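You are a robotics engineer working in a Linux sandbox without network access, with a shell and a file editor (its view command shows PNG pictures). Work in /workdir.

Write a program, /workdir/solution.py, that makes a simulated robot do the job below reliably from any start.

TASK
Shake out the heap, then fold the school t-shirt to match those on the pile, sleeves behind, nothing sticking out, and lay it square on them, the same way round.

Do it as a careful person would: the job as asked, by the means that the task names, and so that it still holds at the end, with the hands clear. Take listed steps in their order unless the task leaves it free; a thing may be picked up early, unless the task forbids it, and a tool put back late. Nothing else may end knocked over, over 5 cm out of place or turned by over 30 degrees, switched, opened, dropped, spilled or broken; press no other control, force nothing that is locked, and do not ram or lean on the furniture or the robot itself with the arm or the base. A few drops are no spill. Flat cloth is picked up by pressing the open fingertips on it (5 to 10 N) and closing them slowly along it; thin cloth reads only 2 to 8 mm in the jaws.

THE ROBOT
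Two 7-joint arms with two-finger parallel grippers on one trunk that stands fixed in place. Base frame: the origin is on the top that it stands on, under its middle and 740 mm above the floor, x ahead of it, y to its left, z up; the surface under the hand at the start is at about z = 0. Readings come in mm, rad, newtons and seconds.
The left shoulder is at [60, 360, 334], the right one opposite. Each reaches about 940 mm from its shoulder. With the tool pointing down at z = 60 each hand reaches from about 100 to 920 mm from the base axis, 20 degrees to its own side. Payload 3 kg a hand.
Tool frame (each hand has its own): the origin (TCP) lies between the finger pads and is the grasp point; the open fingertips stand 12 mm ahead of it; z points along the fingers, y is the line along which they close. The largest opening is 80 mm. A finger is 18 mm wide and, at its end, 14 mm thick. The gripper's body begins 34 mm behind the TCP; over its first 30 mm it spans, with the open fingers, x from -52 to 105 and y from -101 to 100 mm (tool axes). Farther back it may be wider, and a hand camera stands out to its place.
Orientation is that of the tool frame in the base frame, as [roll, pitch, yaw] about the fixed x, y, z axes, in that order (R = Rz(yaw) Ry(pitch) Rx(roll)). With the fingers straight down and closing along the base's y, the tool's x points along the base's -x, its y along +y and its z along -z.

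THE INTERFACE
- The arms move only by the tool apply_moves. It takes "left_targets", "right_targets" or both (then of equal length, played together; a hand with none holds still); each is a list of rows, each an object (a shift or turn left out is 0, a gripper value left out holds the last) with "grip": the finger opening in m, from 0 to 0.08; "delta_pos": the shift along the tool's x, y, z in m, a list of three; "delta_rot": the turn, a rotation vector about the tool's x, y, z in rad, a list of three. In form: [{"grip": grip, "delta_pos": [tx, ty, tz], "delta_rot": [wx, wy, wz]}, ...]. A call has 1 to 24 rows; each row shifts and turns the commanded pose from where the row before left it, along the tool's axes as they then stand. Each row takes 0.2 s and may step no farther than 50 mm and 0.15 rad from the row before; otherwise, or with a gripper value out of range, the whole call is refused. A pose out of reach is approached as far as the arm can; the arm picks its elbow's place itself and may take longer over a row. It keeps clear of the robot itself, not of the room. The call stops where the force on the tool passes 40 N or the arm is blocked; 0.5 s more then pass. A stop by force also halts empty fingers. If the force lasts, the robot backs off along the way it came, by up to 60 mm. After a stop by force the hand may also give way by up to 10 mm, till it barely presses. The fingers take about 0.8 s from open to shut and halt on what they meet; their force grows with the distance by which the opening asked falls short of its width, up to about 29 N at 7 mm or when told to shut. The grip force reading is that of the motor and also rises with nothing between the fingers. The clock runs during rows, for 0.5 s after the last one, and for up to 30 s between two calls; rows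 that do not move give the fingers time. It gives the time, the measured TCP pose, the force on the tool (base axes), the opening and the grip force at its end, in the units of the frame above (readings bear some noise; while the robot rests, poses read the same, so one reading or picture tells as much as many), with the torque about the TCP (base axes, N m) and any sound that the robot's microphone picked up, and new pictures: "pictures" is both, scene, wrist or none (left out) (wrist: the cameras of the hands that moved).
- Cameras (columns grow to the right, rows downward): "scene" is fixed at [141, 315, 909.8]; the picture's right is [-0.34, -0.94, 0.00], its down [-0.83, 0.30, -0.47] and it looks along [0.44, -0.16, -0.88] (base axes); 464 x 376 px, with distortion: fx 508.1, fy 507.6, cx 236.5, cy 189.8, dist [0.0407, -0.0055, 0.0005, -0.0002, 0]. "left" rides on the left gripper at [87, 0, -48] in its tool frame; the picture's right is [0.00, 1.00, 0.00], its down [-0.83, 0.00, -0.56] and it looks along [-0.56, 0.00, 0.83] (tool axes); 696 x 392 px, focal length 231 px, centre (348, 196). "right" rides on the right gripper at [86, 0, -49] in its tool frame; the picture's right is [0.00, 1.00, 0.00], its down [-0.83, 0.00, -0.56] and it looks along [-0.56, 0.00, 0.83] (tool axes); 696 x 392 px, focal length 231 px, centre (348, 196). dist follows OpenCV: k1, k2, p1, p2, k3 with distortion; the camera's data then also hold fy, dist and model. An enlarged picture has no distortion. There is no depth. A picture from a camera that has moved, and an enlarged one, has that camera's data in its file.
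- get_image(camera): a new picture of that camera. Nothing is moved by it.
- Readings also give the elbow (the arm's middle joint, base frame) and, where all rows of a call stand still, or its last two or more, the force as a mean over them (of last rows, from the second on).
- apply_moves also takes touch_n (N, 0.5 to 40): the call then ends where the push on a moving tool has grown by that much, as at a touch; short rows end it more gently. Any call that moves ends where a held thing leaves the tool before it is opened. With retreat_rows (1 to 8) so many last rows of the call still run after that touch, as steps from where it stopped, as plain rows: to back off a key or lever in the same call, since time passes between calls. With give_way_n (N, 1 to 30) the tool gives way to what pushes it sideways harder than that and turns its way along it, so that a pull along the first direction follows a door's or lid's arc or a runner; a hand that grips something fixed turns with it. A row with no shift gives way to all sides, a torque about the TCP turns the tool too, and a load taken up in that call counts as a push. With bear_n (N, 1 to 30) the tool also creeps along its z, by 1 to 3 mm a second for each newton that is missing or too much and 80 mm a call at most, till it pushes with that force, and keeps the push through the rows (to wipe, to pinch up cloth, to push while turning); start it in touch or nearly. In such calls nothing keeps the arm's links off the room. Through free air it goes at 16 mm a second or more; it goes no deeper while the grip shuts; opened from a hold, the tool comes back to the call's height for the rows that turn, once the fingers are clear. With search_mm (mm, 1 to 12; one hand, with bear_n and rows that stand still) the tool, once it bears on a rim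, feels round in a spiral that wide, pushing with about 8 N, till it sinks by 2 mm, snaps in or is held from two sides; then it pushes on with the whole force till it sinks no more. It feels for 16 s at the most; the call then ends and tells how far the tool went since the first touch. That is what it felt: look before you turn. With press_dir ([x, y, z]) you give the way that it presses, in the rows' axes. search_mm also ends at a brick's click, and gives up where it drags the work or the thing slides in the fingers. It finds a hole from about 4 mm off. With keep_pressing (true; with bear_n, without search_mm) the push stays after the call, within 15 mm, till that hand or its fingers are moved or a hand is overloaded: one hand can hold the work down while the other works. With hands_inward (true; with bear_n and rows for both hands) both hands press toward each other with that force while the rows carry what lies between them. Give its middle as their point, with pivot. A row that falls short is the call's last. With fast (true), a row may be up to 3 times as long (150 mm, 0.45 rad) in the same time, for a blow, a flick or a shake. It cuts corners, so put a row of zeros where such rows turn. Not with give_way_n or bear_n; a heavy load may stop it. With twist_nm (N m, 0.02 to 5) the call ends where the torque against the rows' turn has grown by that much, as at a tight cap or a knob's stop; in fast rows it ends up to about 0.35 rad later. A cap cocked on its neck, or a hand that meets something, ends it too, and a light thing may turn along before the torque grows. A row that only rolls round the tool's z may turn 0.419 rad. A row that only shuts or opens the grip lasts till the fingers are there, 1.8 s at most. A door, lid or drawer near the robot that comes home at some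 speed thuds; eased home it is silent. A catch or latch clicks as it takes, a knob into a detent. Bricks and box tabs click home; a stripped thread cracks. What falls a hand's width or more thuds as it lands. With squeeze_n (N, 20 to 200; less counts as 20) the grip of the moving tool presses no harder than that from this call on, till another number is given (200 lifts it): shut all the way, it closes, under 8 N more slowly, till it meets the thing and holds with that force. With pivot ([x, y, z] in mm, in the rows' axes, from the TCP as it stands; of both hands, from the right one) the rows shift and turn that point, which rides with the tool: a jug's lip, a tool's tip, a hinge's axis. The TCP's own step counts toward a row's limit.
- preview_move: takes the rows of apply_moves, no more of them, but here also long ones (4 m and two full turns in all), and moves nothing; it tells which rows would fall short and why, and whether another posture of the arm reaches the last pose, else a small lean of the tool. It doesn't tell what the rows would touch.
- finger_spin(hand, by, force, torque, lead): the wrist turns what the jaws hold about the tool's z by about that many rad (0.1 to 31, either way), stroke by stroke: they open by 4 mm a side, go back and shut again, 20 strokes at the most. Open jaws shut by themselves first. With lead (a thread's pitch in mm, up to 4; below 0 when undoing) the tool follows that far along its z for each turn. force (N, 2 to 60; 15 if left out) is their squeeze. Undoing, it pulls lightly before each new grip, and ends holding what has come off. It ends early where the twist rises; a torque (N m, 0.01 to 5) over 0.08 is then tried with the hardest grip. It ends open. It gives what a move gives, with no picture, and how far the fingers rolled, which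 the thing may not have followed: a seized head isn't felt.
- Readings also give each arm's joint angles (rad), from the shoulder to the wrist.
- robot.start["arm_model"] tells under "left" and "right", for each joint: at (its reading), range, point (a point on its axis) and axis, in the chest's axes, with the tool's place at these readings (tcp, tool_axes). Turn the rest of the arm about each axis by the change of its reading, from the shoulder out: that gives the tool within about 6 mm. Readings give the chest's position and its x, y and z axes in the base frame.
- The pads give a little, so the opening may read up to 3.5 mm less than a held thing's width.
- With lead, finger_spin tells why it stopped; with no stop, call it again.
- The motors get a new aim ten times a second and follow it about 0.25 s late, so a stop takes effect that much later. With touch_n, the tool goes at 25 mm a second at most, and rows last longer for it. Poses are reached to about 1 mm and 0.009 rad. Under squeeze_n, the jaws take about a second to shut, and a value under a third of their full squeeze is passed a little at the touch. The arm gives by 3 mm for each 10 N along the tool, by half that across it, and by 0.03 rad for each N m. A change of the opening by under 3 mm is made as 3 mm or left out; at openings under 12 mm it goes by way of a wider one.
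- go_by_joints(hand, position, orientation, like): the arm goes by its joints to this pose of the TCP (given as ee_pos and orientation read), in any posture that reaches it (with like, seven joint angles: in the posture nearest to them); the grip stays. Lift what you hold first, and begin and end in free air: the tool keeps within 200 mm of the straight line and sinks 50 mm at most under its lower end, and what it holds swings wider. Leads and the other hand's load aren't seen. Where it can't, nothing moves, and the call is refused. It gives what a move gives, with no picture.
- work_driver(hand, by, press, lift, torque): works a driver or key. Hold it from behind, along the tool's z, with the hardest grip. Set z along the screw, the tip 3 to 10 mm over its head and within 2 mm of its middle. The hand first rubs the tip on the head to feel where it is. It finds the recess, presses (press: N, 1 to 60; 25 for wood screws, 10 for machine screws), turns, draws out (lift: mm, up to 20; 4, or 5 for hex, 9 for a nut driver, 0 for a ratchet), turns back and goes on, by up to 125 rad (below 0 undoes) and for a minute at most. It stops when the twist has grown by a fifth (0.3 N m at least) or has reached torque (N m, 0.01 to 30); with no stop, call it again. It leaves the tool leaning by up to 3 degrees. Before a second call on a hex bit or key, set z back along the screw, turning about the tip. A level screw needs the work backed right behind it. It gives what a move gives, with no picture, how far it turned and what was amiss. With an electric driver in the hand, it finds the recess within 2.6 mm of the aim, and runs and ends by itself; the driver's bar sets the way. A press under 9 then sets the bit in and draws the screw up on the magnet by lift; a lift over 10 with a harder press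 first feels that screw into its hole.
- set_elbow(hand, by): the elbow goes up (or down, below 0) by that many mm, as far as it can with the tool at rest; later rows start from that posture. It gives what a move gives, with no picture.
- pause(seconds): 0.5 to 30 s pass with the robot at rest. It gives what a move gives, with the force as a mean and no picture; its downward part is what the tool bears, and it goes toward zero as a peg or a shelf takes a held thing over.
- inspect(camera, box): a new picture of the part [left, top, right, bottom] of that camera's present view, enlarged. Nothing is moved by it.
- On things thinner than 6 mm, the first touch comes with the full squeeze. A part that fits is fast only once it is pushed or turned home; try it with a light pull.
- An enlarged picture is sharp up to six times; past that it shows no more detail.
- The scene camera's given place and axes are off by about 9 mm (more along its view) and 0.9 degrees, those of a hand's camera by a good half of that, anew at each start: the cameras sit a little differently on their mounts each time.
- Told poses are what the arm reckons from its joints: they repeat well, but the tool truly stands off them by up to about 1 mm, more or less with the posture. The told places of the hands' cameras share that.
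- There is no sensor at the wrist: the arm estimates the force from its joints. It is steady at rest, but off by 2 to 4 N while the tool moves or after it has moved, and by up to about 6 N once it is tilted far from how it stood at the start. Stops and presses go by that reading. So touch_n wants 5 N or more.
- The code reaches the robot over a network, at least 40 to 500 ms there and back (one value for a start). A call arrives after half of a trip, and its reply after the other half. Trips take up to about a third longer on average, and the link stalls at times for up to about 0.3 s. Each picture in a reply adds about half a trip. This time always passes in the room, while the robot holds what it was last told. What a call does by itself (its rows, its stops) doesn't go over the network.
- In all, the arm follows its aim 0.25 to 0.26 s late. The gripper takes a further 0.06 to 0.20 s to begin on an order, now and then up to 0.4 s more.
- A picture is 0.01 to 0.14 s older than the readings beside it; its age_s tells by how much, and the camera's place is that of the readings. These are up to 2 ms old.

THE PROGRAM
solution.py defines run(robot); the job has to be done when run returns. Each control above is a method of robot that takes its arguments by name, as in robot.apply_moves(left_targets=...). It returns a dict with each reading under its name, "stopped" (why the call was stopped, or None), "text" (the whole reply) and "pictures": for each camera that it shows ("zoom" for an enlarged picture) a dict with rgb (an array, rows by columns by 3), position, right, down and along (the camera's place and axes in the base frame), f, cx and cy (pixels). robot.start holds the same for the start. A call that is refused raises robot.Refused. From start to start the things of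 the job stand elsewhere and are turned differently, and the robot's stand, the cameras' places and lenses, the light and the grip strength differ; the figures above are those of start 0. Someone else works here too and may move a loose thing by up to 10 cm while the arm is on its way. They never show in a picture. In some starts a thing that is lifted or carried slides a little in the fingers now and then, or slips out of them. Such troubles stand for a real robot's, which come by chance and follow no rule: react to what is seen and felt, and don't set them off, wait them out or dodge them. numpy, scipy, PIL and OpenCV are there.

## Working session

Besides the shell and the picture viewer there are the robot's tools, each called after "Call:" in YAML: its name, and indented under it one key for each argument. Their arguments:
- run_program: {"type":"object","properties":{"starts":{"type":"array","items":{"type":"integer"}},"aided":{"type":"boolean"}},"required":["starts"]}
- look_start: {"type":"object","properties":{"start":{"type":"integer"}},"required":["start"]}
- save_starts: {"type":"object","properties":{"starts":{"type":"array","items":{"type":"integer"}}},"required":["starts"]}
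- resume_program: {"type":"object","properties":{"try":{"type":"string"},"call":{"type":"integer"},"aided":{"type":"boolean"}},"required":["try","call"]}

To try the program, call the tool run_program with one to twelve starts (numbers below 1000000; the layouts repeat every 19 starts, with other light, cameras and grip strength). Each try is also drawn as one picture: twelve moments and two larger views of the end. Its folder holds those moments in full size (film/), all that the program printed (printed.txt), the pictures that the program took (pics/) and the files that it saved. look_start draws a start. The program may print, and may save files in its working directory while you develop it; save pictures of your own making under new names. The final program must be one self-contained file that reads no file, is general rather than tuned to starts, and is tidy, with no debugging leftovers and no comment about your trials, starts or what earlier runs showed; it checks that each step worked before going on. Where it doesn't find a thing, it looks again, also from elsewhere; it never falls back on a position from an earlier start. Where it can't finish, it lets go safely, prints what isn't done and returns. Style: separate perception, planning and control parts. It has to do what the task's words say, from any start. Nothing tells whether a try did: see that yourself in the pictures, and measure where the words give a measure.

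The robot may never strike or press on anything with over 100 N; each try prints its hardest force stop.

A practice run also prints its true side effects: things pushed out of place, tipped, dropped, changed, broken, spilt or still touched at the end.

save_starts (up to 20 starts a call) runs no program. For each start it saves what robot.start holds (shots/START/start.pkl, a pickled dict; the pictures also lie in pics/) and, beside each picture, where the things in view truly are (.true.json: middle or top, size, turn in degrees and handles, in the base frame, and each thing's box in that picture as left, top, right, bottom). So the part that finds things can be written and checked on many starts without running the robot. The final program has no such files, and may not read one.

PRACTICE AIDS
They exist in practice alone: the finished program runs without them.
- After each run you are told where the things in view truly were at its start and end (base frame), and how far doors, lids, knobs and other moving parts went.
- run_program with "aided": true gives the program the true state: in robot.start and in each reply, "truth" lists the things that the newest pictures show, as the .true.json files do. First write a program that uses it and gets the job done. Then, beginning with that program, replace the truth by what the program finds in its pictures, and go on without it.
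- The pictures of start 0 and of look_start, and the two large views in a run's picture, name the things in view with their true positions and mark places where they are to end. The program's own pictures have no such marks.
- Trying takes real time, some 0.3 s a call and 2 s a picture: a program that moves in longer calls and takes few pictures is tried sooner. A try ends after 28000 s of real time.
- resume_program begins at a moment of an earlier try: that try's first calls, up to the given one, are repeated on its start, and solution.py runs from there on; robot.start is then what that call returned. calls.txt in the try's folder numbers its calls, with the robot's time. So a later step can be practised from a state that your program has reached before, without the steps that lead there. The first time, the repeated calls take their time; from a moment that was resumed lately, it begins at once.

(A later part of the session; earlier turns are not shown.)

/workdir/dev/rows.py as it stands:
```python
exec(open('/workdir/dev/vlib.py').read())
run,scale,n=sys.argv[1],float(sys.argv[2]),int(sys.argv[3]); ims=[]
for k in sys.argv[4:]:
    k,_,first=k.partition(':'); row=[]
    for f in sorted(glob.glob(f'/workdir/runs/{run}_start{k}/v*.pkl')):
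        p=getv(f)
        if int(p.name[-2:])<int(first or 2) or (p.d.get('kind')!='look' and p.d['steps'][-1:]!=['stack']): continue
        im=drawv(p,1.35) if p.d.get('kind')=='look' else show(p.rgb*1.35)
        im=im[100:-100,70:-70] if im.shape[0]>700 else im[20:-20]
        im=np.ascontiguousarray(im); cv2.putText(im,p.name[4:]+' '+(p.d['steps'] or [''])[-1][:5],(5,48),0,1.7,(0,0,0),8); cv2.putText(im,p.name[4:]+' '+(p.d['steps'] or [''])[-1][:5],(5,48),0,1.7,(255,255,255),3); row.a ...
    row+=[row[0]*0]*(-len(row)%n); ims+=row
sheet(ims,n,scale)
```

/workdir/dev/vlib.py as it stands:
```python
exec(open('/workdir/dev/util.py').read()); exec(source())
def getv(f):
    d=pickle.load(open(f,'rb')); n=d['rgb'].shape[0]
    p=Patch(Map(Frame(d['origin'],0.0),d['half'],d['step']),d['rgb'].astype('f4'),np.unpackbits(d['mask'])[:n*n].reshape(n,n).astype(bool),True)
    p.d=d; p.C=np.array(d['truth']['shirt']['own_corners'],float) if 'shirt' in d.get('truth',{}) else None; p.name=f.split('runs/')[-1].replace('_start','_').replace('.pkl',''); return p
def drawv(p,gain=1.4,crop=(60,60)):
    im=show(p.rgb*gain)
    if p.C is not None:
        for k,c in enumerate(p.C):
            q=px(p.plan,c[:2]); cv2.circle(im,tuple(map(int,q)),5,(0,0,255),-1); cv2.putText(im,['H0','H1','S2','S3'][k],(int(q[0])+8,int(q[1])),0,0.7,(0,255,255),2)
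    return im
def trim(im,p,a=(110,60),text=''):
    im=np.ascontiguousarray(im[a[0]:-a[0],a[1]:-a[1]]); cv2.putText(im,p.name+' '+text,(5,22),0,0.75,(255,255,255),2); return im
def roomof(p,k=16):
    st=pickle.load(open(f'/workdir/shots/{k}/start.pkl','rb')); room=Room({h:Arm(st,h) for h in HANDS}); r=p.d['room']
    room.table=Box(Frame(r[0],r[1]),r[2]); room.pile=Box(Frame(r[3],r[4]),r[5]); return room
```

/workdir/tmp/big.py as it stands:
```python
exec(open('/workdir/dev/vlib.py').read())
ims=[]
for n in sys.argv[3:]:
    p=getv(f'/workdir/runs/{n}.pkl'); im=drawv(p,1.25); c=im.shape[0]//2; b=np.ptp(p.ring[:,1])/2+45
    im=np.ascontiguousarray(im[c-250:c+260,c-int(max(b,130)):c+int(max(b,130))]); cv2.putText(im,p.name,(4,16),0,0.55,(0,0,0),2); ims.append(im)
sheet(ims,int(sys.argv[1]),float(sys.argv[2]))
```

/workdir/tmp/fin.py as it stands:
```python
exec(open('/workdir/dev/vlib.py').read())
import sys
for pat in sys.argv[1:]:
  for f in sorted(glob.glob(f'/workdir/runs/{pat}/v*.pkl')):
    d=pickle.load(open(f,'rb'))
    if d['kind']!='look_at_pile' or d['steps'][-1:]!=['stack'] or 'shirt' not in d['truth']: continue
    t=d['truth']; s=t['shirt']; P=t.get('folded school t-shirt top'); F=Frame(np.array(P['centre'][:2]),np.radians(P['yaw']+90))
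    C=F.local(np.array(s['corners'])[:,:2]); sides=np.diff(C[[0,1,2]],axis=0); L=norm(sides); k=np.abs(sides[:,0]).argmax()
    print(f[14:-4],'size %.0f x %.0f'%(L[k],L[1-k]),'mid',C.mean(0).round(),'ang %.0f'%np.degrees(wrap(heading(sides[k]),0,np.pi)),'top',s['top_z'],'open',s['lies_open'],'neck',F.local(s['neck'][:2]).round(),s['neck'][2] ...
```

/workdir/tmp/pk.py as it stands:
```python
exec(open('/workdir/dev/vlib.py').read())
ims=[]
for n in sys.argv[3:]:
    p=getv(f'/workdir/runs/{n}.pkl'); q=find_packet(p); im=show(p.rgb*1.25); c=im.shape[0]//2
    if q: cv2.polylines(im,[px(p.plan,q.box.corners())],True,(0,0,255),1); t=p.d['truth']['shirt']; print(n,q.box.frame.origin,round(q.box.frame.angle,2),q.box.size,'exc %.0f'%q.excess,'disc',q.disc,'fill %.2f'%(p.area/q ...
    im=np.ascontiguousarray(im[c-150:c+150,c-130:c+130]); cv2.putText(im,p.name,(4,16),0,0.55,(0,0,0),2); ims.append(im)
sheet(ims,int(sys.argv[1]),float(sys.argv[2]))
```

Call:
run_program:
  starts: [38,40,41,43,44,45,46,50,52,54,55,56]
  aided: true

```text
start 38: the program ran to its end; ended at 601 s after 313 calls; force stops 0; side effects: none; picture: runs/053_start38/film.png
truly, at the start (base frame, mm): blue school t-shirt middle [548.0, 330.0, 32.0], its own corners (two of the hem, then the upper outer ends) [[473.0, 358.0, 1.0], [543.0, 336.0, 1.0], [553.0, 220.0, 1.0], [528.0, 423.0, 1.0]], the middle of its top edge [615.0, 276.0, 5.0], 21% lying open; dial middle [800.0, -140.0, 208.0], turned to 0.0 degrees (shut 0.0, open 355.0); kitchen timer middle [800.0, -140.0, 177.0], turned 0.0 degrees
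truly, at the end (base frame, mm): blue school t-shirt middle [493.0, -51.0, 15.0], its own corners (two of the hem, then the upper outer ends) [[562.0, -25.0, 5.0], [541.0, -118.0, 8.0], [523.0, -104.0, 14.0], [551.0, -31.0, 4.0]], the middle of its top edge [588.0, -79.0, 2.0], 26% lying open; folded school t-shirt middle [316.0, -461.0, 39.0], turned -98.0 degrees; folded school t-shirt middle [315.0, -463.0, 18.0], turned -101.0 degrees; laundry board middle [314.0, -458.0, 4.0], turned -100.0 degrees
truly, parts that move: dial turns from 0 (shut) to 355 (open) degrees: 0 at the start, 0 to 0 on the way, 0 at the end; gadget drawer slides from 0 (shut) to 390 (open) mm: 0 at the start, 0 to 0 on the way, 0 at the end
Looking again: refused: 0.08600000000000012 is not a number from 0 to 0.08
Looking again: refused: 0.08600000000000008 is not a number from 0 to 0.08
Looking again: refused: 0.0860000000000001 is not a number from 0 to 0.08
Looking again: refused: 0.08600000000000006 is not a number from 0 to 0.08
Looking again: refused: 0.08599999999999991 is not a number from 0 to 0.08
Looking again: refused: 0.08599999999999995 is not a number from 0 to 0.08
Looking again: refused: 0.08599999999999997 is not a number from 0 to 0.08
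Looking again: refused: 0.0859999999999999 is not a number from 0 to 0.08
Looking again: refused: 0.08600000000000006 is not a number from 0 to 0.08
Looking again: refused: 0.08600000000000012 is not a number from 0 to 0.08
Looking again: refused: 0.08600000000000009 is not a number from 0 to 0.08
Looking again: refused: 0.08600000000000009 is not a number from 0 to 0.08
Looking again: refused: 0.08600000000000005 is not a number from 0 to 0.08
Looking again: refused: 0.08600000000000005 is not a number from 0 to 0.08
Looking again: refused: 0.08599999999999995 is not a number from 0 to 0.08
Not done: the shirt is not folded and on the pile

start 40: the program ran to its end; ended at 270 s after 111 calls; force stops 0; side effects: none; picture: runs/053_start40/film.png
truly, at the start (base frame, mm): blue school t-shirt middle [411.0, 501.0, 32.0], its own corners (two of the hem, then the upper outer ends) [[341.0, 464.0, 1.0], [404.0, 501.0, 1.0], [496.0, 430.0, 1.0], [330.0, 549.0, 1.0]], the middle of its top edge [497.0, 514.0, 5.0], 20% lying open; dial middle [750.0, 10.0, 208.0], turned to 0.0 degrees (shut 0.0, open 355.0); kitchen timer middle [750.0, 10.0, 177.0], turned 0.0 degrees; empty can middle [920.0, 50.0, 219.0], turned 0.0 degrees; kitchen scale middle [780.0, -250.0, 169.0], turned 0.0 degrees
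truly, at the end (base frame, mm): blue school t-shirt middle [531.0, 25.0, 13.0], its own corners (two of the hem, then the upper outer ends) [[556.0, 267.0, 2.0], [455.0, 60.0, 2.0], [549.0, -191.0, 12.0], [528.0, 185.0, 21.0]], the middle of its top edge [452.0, -35.0, 15.0], 37% lying open
truly, parts that move: dial turns from 0 (shut) to 355 (open) degrees: 0 at the start, 0 to 0 on the way, 0 at the end; kitchen scale tare button slides from 0 (shut) to 2 (open) mm: -0 at the start, -0 to -0 on the way, -0 at the end; gadget drawer slides from 0 (shut) to 390 (open) mm: 0 at the start, 0 to 0 on the way, 0 at the end; tub drawer slides from 0 (shut) to 390 (open) mm: 0 at the start, 0 to 0 on the way, 0 at the end
Not done: the shirt is not folded and on the pile

start 41: the program ran to its end; ended at 289 s after 117 calls; force stops 0; side effects: none; picture: runs/053_start41/film.png
truly, at the start (base frame, mm): blue school t-shirt middle [470.0, 476.0, 32.0], its own corners (two of the hem, then the upper outer ends) [[391.0, 470.0, 1.0], [463.0, 480.0, 1.0], [521.0, 378.0, 1.0], [414.0, 552.0, 1.0]], the middle of its top edge [554.0, 455.0, 5.0], 21% lying open; dial middle [750.0, 10.0, 208.0], turned to 0.0 degrees (shut 0.0, open 355.0); kitchen timer middle [750.0, 10.0, 177.0], turned 0.0 degrees; empty can middle [920.0, 50.0, 219.0], turned 0.0 degrees; kitchen scale middle [780.0, -250.0, 169.0], turned 0.0 degrees
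truly, at the end (base frame, mm): blue school t-shirt middle [427.0, -5.0, 17.0], its own corners (two of the hem, then the upper outer ends) [[417.0, 59.0, 2.0], [490.0, 6.0, 3.0], [479.0, -78.0, 1.0], [362.0, 185.0, 9.0]], the middle of its top edge [495.0, 62.0, 6.0], 33% lying open
truly, parts that move: dial turns from 0 (shut) to 355 (open) degrees: 0 at the start, 0 to 0 on the way, 0 at the end; gadget drawer slides from 0 (shut) to 390 (open) mm: 0 at the start, 0 to 0 on the way, 0 at the end; tub drawer slides from 0 (shut) to 390 (open) mm: 0 at the start, 0 to 0 on the way, 0 at the end
Not done: the shirt is not folded and on the pile

start 43: the program ran to its end; ended at 330 s after 141 calls; force stops 0; side effects: none; picture: runs/053_start43/film.png
truly, at the start (base frame, mm): blue school t-shirt middle [471.0, 402.0, 32.0], its own corners (two of the hem, then the upper outer ends) [[399.0, 368.0, 1.0], [463.0, 402.0, 1.0], [553.0, 328.0, 1.0], [391.0, 453.0, 1.0]], the middle of its top edge [557.0, 412.0, 5.0], 20% lying open; dial middle [800.0, -90.0, 208.0], turned to 0.0 degrees (shut 0.0, open 355.0); kitchen timer middle [800.0, -90.0, 177.0], turned 0.0 degrees; empty can middle [970.0, -50.0, 219.0], turned 0.0 degrees; kitchen scale middle [830.0, -350.0, 169.0], turned 0.0 degrees
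truly, at the end (base frame, mm): blue school t-shirt middle [322.0, -365.0, 66.0], its own corners (two of the hem, then the upper outer ends) [[397.0, -353.0, 66.0], [347.0, -291.0, 52.0], [362.0, -489.0, 32.0], [357.0, -328.0, 70.0]], the middle of its top edge [444.0, -376.0, 51.0], 29% lying open; folded school t-shirt middle [342.0, -382.0, 39.0], turned -94.0 degrees
truly, parts that move: dial turns from 0 (shut) to 355 (open) degrees: 0 at the start, 0 to 0 on the way, 0 at the end; gadget drawer slides from 0 (shut) to 390 (open) mm: 0 at the start, 0 to 0 on the way, 0 at the end
Looking again: a hand fell short of its way
Not done: the shirt is not folded

start 44: the program ran to its end; ended at 260 s after 116 calls; force stops 0; side effects: none; picture: runs/053_start44/film.png
truly, at the start (base frame, mm): blue school t-shirt middle [551.0, 421.0, 32.0], its own corners (two of the hem, then the upper outer ends) [[474.0, 437.0, 1.0], [546.0, 426.0, 1.0], [574.0, 313.0, 1.0], [518.0, 509.0, 1.0]], the middle of its top edge [627.0, 378.0, 5.0], 21% lying open; dial middle [800.0, -90.0, 208.0], turned to 0.0 degrees (shut 0.0, open 355.0); kitchen timer middle [800.0, -90.0, 177.0], turned 0.0 degrees
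truly, at the end (base frame, mm): blue school t-shirt middle [320.0, -400.0, 63.0], its own corners (two of the hem, then the upper outer ends) [[401.0, -337.0, 63.0], [395.0, -426.0, 57.0], [357.0, -440.0, 58.0], [326.0, -373.0, 64.0]], the middle of its top edge [434.0, -382.0, 51.0], 28% lying open; folded school t-shirt middle [353.0, -395.0, 39.0], turned -77.0 degrees
truly, parts that move: dial turns from 0 (shut) to 355 (open) degrees: 0 at the start, 0 to 0 on the way, 0 at the end; gadget drawer slides from 0 (shut) to 390 (open) mm: 0 at the start, 0 to 0 on the way, 0 at the end
Done: the shirt lies folded on the pile.

start 45: the program ran to its end; ended at 362 s after 135 calls; force stops 0; side effects: none; picture: runs/053_start45/film.png
truly, at the start (base frame, mm): blue school t-shirt middle [474.0, 451.0, 32.0], its own corners (two of the hem, then the upper outer ends) [[396.0, 439.0, 1.0], [467.0, 454.0, 1.0], [533.0, 358.0, 1.0], [412.0, 523.0, 1.0]], the middle of its top edge [560.0, 437.0, 5.0], 20% lying open; dial middle [750.0, -40.0, 208.0], turned to 0.0 degrees (shut 0.0, open 355.0); kitchen timer middle [750.0, -40.0, 177.0], turned 0.0 degrees; empty can middle [920.0, 0.0, 219.0], turned 0.0 degrees
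truly, at the end (base frame, mm): blue school t-shirt middle [513.0, 0.0, 11.0], its own corners (two of the hem, then the upper outer ends) [[600.0, 234.0, 6.0], [441.0, 87.0, 2.0], [459.0, -78.0, 13.0], [365.0, 11.0, 13.0]], the middle of its top edge [517.0, -185.0, 2.0], 46% lying open
truly, parts that move: dial turns from 0 (shut) to 355 (open) degrees: 0 at the start, 0 to 0 on the way, 0 at the end; kitchen scale tare button slides from 0 (shut) to 2 (open) mm: -0 at the start, -0 to -0 on the way, -0 at the end; gadget drawer slides from 0 (shut) to 390 (open) mm: 0 at the start, 0 to 0 on the way, 0 at the end; tub drawer slides from 0 (shut) to 390 (open) mm: 0 at the start, 0 to 0 on the way, 0 at the end
Looking again: no room for the fold
Looking again: no room for the fold
Looking again: no room for the fold
Looking again: no room for the fold
Looking again: no room for the fold
Not done: the shirt is not folded and on the pile

start 46: the program ran to its end; ended at 327 s after 120 calls; force stops 0; side effects: none; picture: runs/053_start46/film.png
truly, at the start (base frame, mm): blue school t-shirt middle [502.0, 271.0, 32.0], its own corners (two of the hem, then the upper outer ends) [[423.0, 277.0, 1.0], [496.0, 275.0, 1.0], [538.0, 166.0, 1.0], [459.0, 354.0, 1.0]], the middle of its top edge [582.0, 237.0, 5.0], 21% lying open; dial middle [750.0, -190.0, 208.0], turned to 0.0 degrees (shut 0.0, open 355.0); kitchen timer middle [750.0, -190.0, 177.0], turned 0.0 degrees; empty can middle [920.0, -150.0, 219.0], turned 0.0 degrees
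truly, at the end (base frame, mm): blue school t-shirt middle [384.0, 95.0, 23.0], its own corners (two of the hem, then the upper outer ends) [[426.0, 148.0, 19.0], [408.0, 46.0, 46.0], [420.0, -6.0, 11.0], [371.0, 87.0, 30.0]], the middle of its top edge [430.0, 58.0, 34.0], 17% lying open; folded school t-shirt middle [306.0, -486.0, 39.0], turned -64.0 degrees; folded school t-shirt middle [303.0, -486.0, 18.0], turned -67.0 degrees; laundry board middle [302.0, -485.0, 4.0], turned -65.0 degrees
truly, parts that move: dial turns from 0 (shut) to 355 (open) degrees: 0 at the start, 0 to 0 on the way, 0 at the end; gadget drawer slides from 0 (shut) to 390 (open) mm: 0 at the start, 0 to 0 on the way, 0 at the end; tub drawer slides from 0 (shut) to 390 (open) mm: 0 at the start, 0 to 0 on the way, 0 at the end
Looking again: a hand fell short of its way
Looking again: no cloth between the fingers
Not done: the shirt is not folded and on the pile

start 50: the program ran to its end; ended at 329 s after 118 calls; force stops 0; side effects: none; picture: runs/053_start50/film.png
truly, at the start (base frame, mm): blue school t-shirt middle [495.0, 309.0, 32.0], its own corners (two of the hem, then the upper outer ends) [[416.0, 304.0, 1.0], [488.0, 313.0, 1.0], [545.0, 211.0, 1.0], [439.0, 385.0, 1.0]], the middle of its top edge [579.0, 287.0, 5.0], 20% lying open; dial middle [750.0, -190.0, 208.0], turned to 0.0 degrees (shut 0.0, open 355.0); kitchen timer middle [750.0, -190.0, 177.0], turned 0.0 degrees; empty can middle [920.0, -150.0, 219.0], turned 0.0 degrees
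truly, at the end (base frame, mm): blue school t-shirt middle [286.0, -480.0, 64.0], its own corners (two of the hem, then the upper outer ends) [[368.0, -483.0, 56.0], [322.0, -390.0, 24.0], [234.0, -516.0, 64.0], [318.0, -465.0, 62.0]], the middle of its top edge [414.0, -522.0, 52.0], 31% lying open; folded school t-shirt middle [302.0, -493.0, 39.0], turned -99.0 degrees; folded school t-shirt middle [300.0, -494.0, 18.0], turned -102.0 degrees; laundry board middle [300.0, -489.0, 4.0], turned -101.0 degrees
truly, parts that move: dial turns from 0 (shut) to 355 (open) degrees: 0 at the start, 0 to 0 on the way, 0 at the end; gadget drawer slides from 0 (shut) to 390 (open) mm: 0 at the start, 0 to 0 on the way, 0 at the end; tub drawer slides from 0 (shut) to 390 (open) mm: 0 at the start, 0 to 0 on the way, 0 at the end
Not done: the shirt is not folded

start 52: the program ran to its end; ended at 277 s after 106 calls; force stops 0; side effects: none; picture: runs/053_start52/film.png
truly, at the start (base frame, mm): blue school t-shirt middle [555.0, 362.0, 32.0], its own corners (two of the hem, then the upper outer ends) [[475.0, 361.0, 1.0], [548.0, 366.0, 1.0], [599.0, 261.0, 1.0], [503.0, 441.0, 1.0]], the middle of its top edge [637.0, 335.0, 5.0], 21% lying open; dial middle [800.0, -140.0, 208.0], turned to 0.0 degrees (shut 0.0, open 355.0); kitchen timer middle [800.0, -140.0, 177.0], turned 0.0 degrees; empty can middle [970.0, -100.0, 219.0], turned 0.0 degrees
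truly, at the end (base frame, mm): blue school t-shirt middle [416.0, -55.0, 14.0], its own corners (two of the hem, then the upper outer ends) [[423.0, 181.0, 8.0], [413.0, 117.0, 10.0], [474.0, -122.0, 1.0], [331.0, -26.0, 8.0]], the middle of its top edge [388.0, -241.0, 4.0], 37% lying open; folded school t-shirt middle [318.0, -439.0, 39.0], turned -119.0 degrees; folded school t-shirt middle [316.0, -430.0, 18.0], turned -122.0 degrees
truly, parts that move: dial turns from 0 (shut) to 355 (open) degrees: 0 at the start, 0 to 0 on the way, 0 at the end; gadget drawer slides from 0 (shut) to 390 (open) mm: 0 at the start, 0 to 0 on the way, 0 at the end
Looking again: no cloth between the fingers
Not done: the shirt is not folded and on the pile

start 54: the program ran to its end; ended at 301 s after 126 calls; force stops 0; side effects: none; picture: runs/053_start54/film.png
truly, at the start (base frame, mm): blue school t-shirt middle [557.0, 304.0, 32.0], its own corners (two of the hem, then the upper outer ends) [[479.0, 316.0, 1.0], [551.0, 309.0, 1.0], [585.0, 198.0, 1.0], [519.0, 391.0, 1.0]], the middle of its top edge [634.0, 265.0, 5.0], 21% lying open; dial middle [800.0, -140.0, 208.0], turned to 0.0 degrees (shut 0.0, open 355.0); kitchen timer middle [800.0, -140.0, 177.0], turned 0.0 degrees
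truly, at the end (base frame, mm): blue school t-shirt middle [363.0, 10.0, 5.0], its own corners (two of the hem, then the upper outer ends) [[559.0, 181.0, 12.0], [602.0, -90.0, 2.0], [290.0, -128.0, 7.0], [255.0, 155.0, 8.0]], the middle of its top edge [169.0, -25.0, 2.0], 90% lying open; folded school t-shirt middle [315.0, -460.0, 39.0], turned -97.0 degrees; folded school t-shirt middle [313.0, -463.0, 18.0], turned -100.0 degrees; laundry board middle [312.0, -457.0, 4.0], turned -99.0 degrees
truly, parts that move: dial turns from 0 (shut) to 355 (open) degrees: 0 at the start, 0 to 0 on the way, 0 at the end; gadget drawer slides from 0 (shut) to 390 (open) mm: 0 at the start, 0 to 0 on the way, 0 at the end
Looking again: no cloth between the fingers
Not done: the shirt is not folded and on the pile

start 55: the program ran to its end; ended at 506 s after 291 calls; force stops 0; side effects: none; picture: runs/053_start55/film.png
truly, at the start (base frame, mm): blue school t-shirt middle [490.0, 254.0, 32.0], its own corners (two of the hem, then the upper outer ends) [[416.0, 283.0, 1.0], [485.0, 260.0, 1.0], [493.0, 144.0, 1.0], [472.0, 347.0, 1.0]], the middle of its top edge [556.0, 198.0, 5.0], 20% lying open; dial middle [750.0, -190.0, 208.0], turned to 0.0 degrees (shut 0.0, open 355.0); kitchen timer middle [750.0, -190.0, 177.0], turned 0.0 degrees; empty can middle [920.0, -150.0, 219.0], turned 0.0 degrees
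truly, at the end (base frame, mm): blue school t-shirt middle [460.0, 20.0, 14.0], its own corners (two of the hem, then the upper outer ends) [[529.0, 91.0, 13.0], [537.0, 7.0, 9.0], [496.0, -8.0, 8.0], [494.0, 64.0, 7.0]], the middle of its top edge [561.0, 61.0, 2.0], 26% lying open; folded school t-shirt middle [266.0, -524.0, 39.0], turned -98.0 degrees; folded school t-shirt middle [264.0, -527.0, 18.0], turned -100.0 degrees; laundry board middle [263.0, -520.0, 4.0], turned -99.0 degrees
truly, parts that move: dial turns from 0 (shut) to 355 (open) degrees: 0 at the start, 0 to 0 on the way, 0 at the end; gadget drawer slides from 0 (shut) to 390 (open) mm: 0 at the start, 0 to 0 on the way, 0 at the end; tub drawer slides from 0 (shut) to 390 (open) mm: 0 at the start, 0 to 0 on the way, 0 at the end
Looking again: no room for the fold
Looking again: refused: 0.08321587250716568 is not a number from 0 to 0.08
Looking again: refused: 0.08320154748559952 is not a number from 0 to 0.08
Looking again: refused: 0.08382711529667872 is not a number from 0 to 0.08
Looking again: refused: 0.08331629084075216 is not a number from 0 to 0.08
Looking again: refused: 0.08304439391683986 is not a number from 0 to 0.08
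Looking again: refused: 0.08277336874986399 is not a number from 0 to 0.08
Looking again: refused: 0.0825575699144511 is not a number from 0 to 0.08
Looking again: refused: 0.08322151918509103 is not a number from 0 to 0.08
Looking again: refused: 0.08296057474398501 is not a number from 0 to 0.08
Looking again: refused: 0.0828888930606836 is not a number from 0 to 0.08
Looking again: refused: 0.08372992419691182 is not a number from 0 to 0.08
Looking again: refused: 0.08343992839689997 is not a number from 0 to 0.08
Looking again: refused: 0.0833555712375828 is not a number from 0 to 0.08
Looking again: refused: 0.08317846478600537 is not a number from 0 to 0.08
Not done: the shirt is not folded and on the pile

start 56: the program ran to its end; ended at 369 s after 155 calls; force stops 0; side effects: none; picture: runs/053_start56/film.png
truly, at the start (base frame, mm): blue school t-shirt middle [538.0, 302.0, 32.0], its own corners (two of the hem, then the upper outer ends) [[458.0, 302.0, 1.0], [531.0, 306.0, 1.0], [582.0, 201.0, 1.0], [487.0, 382.0, 1.0]], the middle of its top edge [620.0, 275.0, 5.0], 21% lying open; dial middle [800.0, -140.0, 208.0], turned to 0.0 degrees (shut 0.0, open 355.0); kitchen timer middle [800.0, -140.0, 177.0], turned 0.0 degrees; empty can middle [970.0, -100.0, 219.0], turned 0.0 degrees
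truly, at the end (base frame, mm): blue school t-shirt middle [438.0, -107.0, 22.0], its own corners (two of the hem, then the upper outer ends) [[444.0, -36.0, 29.0], [404.0, 10.0, 2.0], [428.0, 42.0, 1.0], [491.0, -81.0, 42.0]], the middle of its top edge [441.0, -103.0, 2.0], 22% lying open; folded school t-shirt middle [315.0, -414.0, 39.0], turned -84.0 degrees; folded school t-shirt middle [315.0, -408.0, 18.0], turned -87.0 degrees
truly, parts that move: dial turns from 0 (shut) to 355 (open) degrees: 0 at the start, 0 to 0 on the way, 0 at the end; gadget drawer slides from 0 (shut) to 390 (open) mm: 0 at the start, 0 to 0 on the way, 0 at the end
Looking again: no cloth between the fingers
Not done: the shirt is not folded and on the pile
```

```bash
cd /workdir; grep -H '^SHAKE' runs/053_*/log.txt; python3 dev/rows.py 053 0.3 11 38 40 41 43 44 45; cp tmp/m.png tmp/m1.png; python3 dev/rows.py 053 0.3 11 46 50 52 54 55 56
```

```text
runs/053_start38/log.txt:SHAKE None BITE 44.0
runs/053_start40/log.txt:SHAKE [0, 0, -70] BITE 36.0
runs/053_start41/log.txt:SHAKE [0, 0, -70] BITE 44.0
runs/053_start43/log.txt:SHAKE [0, 0, -70] BITE 36.0
runs/053_start44/log.txt:SHAKE None BITE 36.0
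runs/053_start45/log.txt:SHAKE [0, 0, -70] BITE 36.0
runs/053_start46/log.txt:SHAKE None BITE 44.0
runs/053_start50/log.txt:SHAKE [0, 0, -70] BITE 44.0
runs/053_start52/log.txt:SHAKE None BITE 44.0
runs/053_start54/log.txt:SHAKE None BITE 36.0
runs/053_start55/log.txt:SHAKE [0, 0, -70] BITE 44.0
runs/053_start56/log.txt:SHAKE None BITE 36.0
```

View /workdir/tmp/m1.png

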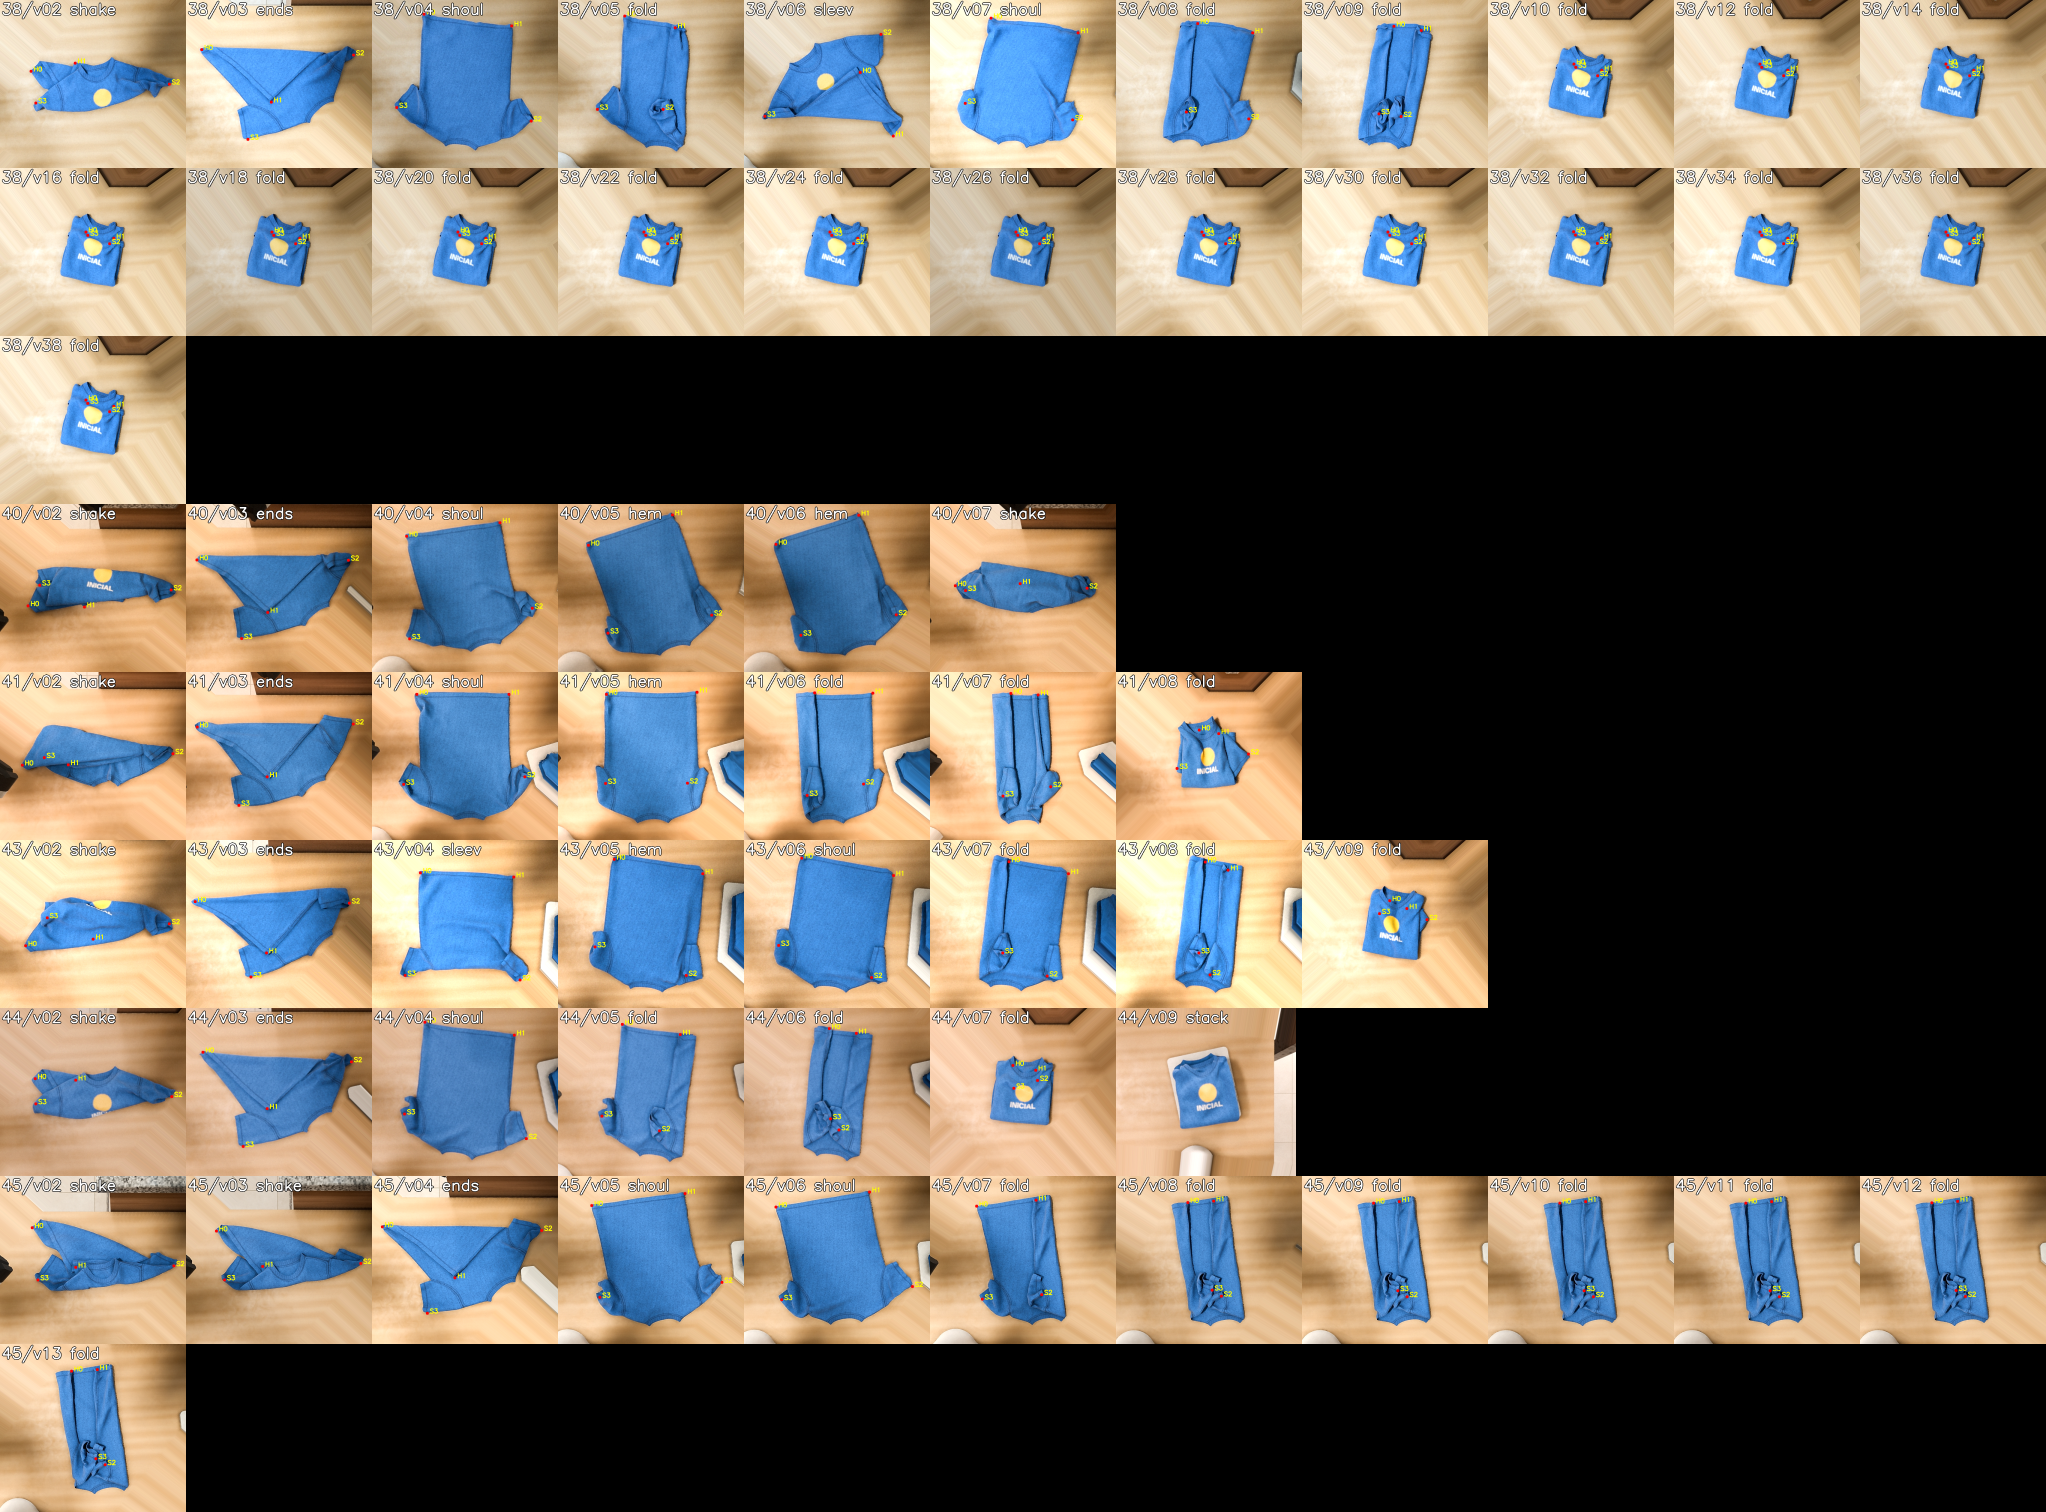

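View /workdir/tmp/m.png

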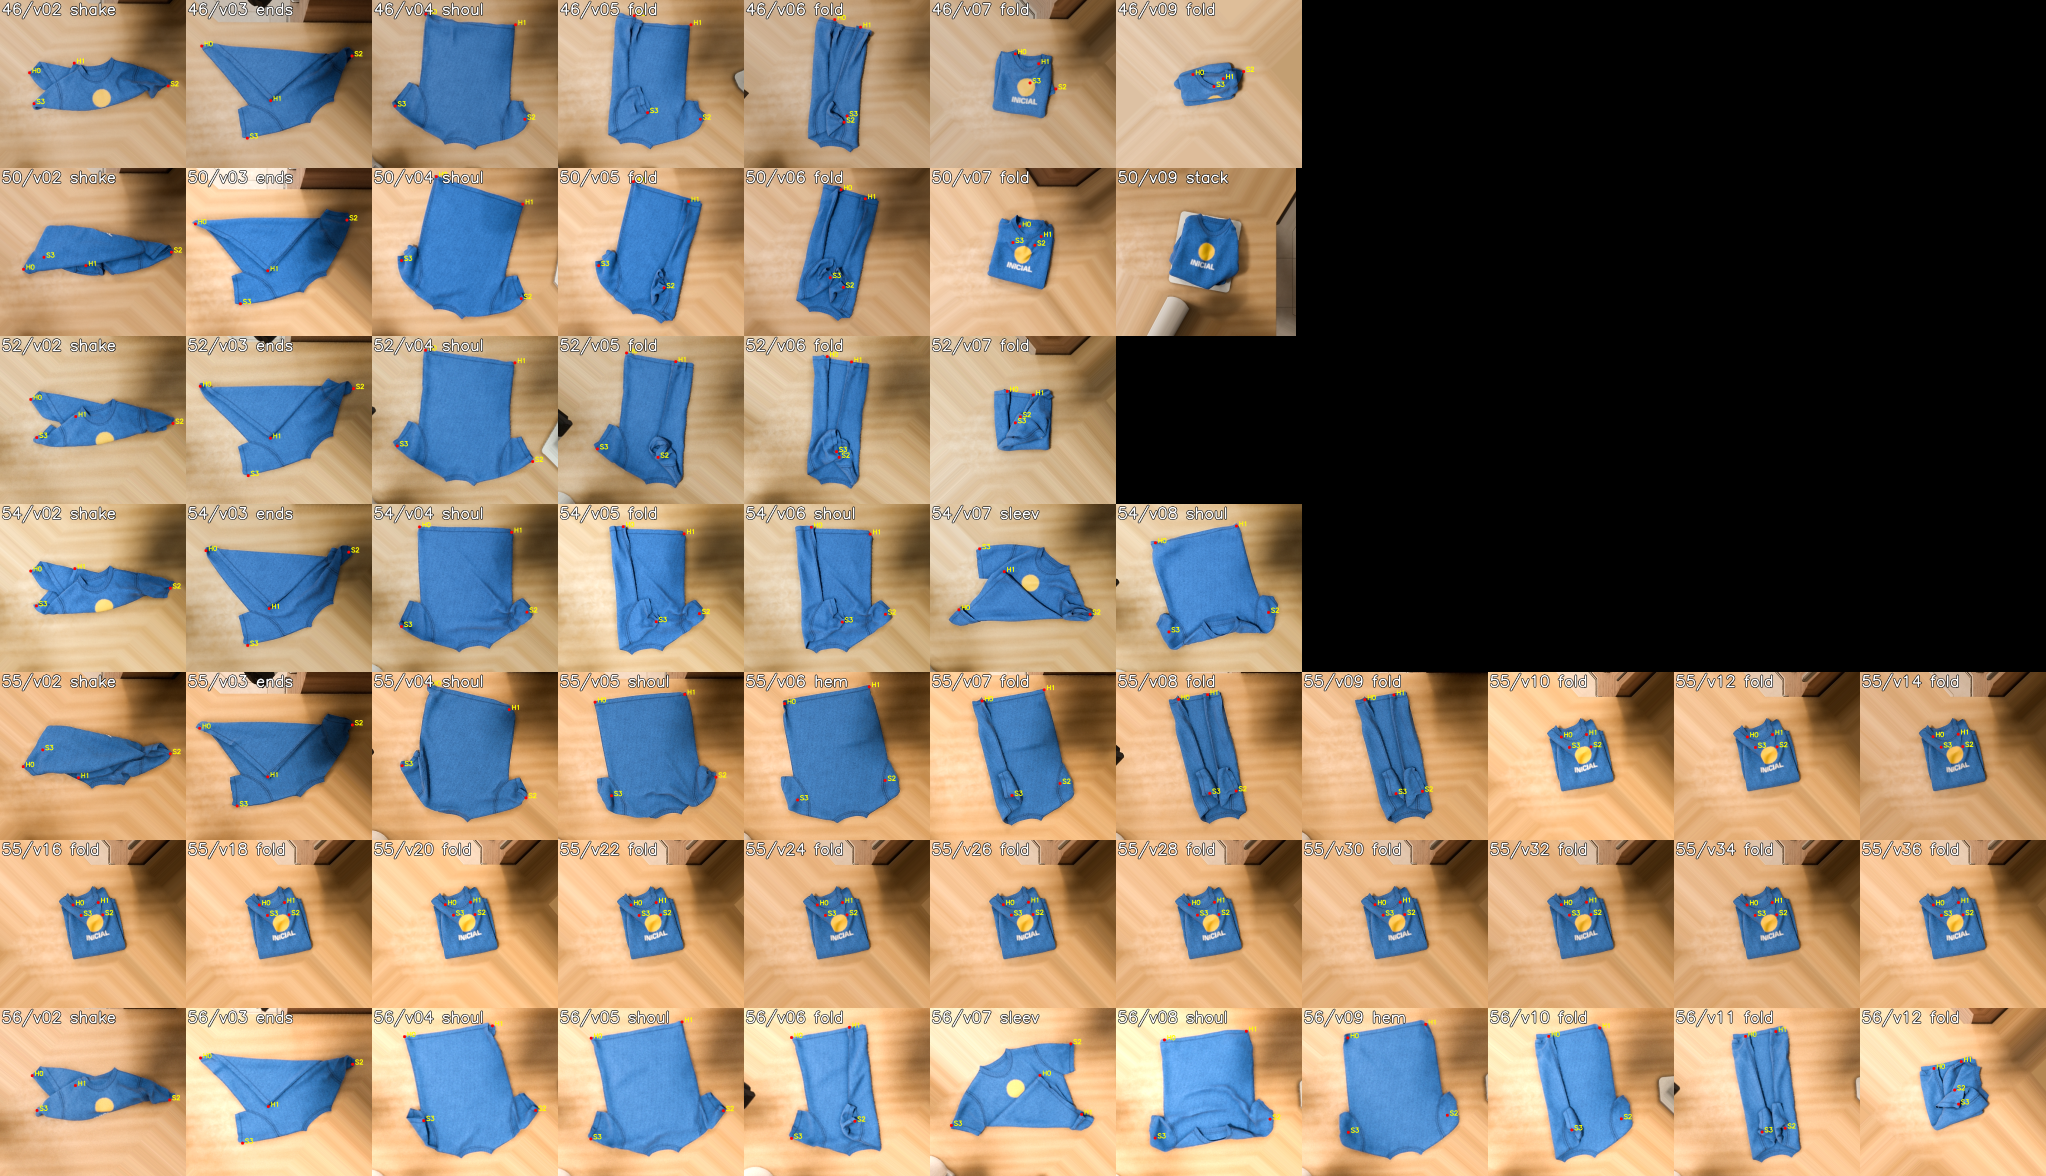

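```bash
cd /workdir; python3 tmp/pk.py 5 1.3 053_start38/v10 053_start41/v08 053_start43/v09 053_start44/v07 053_start46/v07 053_start50/v07 053_start55/v10 053_start52/v07 053_start56/v12; cp tmp/m.png tmp/m1.png; python3 tmp/big.py 6 0.9 053_start38/v05 053_start54/v05 053_start56/v06 053_start38/v09 053_start41/v07 053_start43/v08 053_start44/v06 053_start46/v06 053_start50/v06 053_start52/v06 053_start55/v09 053_start56/v11; python3 tmp/fin.py '053*'
```

```text
053_start38/v10 [498.6 -49.4] -0.19 [211.5 189.6] exc 10 disc [15.4  4.2] fill 0.94 top 46.0 own [[58.0, 36.0], [55.0, -59.0], [34.0, -49.0], [48.0, 28.0]] neck [ 93. -12.]
053_start43/v09 [496.6 -33. ] -0.15 [221.1 190. ] exc 10 disc [-4.2 12.9] fill 0.95 top 42.0 own [[73.0, 30.0], [56.0, -30.0], [29.0, -102.0], [25.0, 58.0]] neck [108.  -2.]
053_start44/v07 [490.3 -15.3] -0.12 [213.8 195.1] exc 9 disc [-7.5 -5.6] fill 0.96 top 41.0 own [[80.0, 42.0], [73.0, -36.0], [40.0, -45.0], [5.0, 30.0]] neck [ 99. -11.]
053_start46/v07 [442.7  -7.5] -0.09 [204.5 192.6] exc 10 disc [-10.2 -10.3] fill 0.94 top 40.0 own [[98.0, 35.0], [72.0, -46.0], [-7.0, -110.0], [5.0, -22.0]] neck [ 97. -14.]
053_start50/v07 [447.5 -76. ] -0.2 [219.3 191.8] exc 4 disc [-11.5  -2.7] fill 0.96 top 38.0 own [[79.0, 25.0], [60.0, -51.0], [27.0, -36.0], [22.0, 37.0]] neck [109.  -6.]
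053_start55/v10 [467.7  25.6] 0.28 [220.4 183.9] exc 6 disc [-1.5 -7.9] fill 0.92 top 44.0 own [[77.0, 46.0], [62.0, -37.0], [18.0, -40.0], [36.0, 30.0]] neck [99.  9.]
053_start44/v09 size 214 x 178 mid [-26.   5.] ang -1 top 87.0 open 0.28 neck [82. -6.] 51.0 own [[60.0, 46.0], [34.0, -40.0], [-6.0, -45.0], [-21.0, 28.0]] pile err [-3.  0.] 0.2
053_start50/v09 size 195 x 166 mid [-6. 18.] ang -7 top 98.0 open 0.31 neck [115. -11.] 52.0 own [[64.0, 20.0], [4.0, 105.0], [-64.0, -33.0], [11.0, 30.0]] pile err [-2.  1.] -0.3
```

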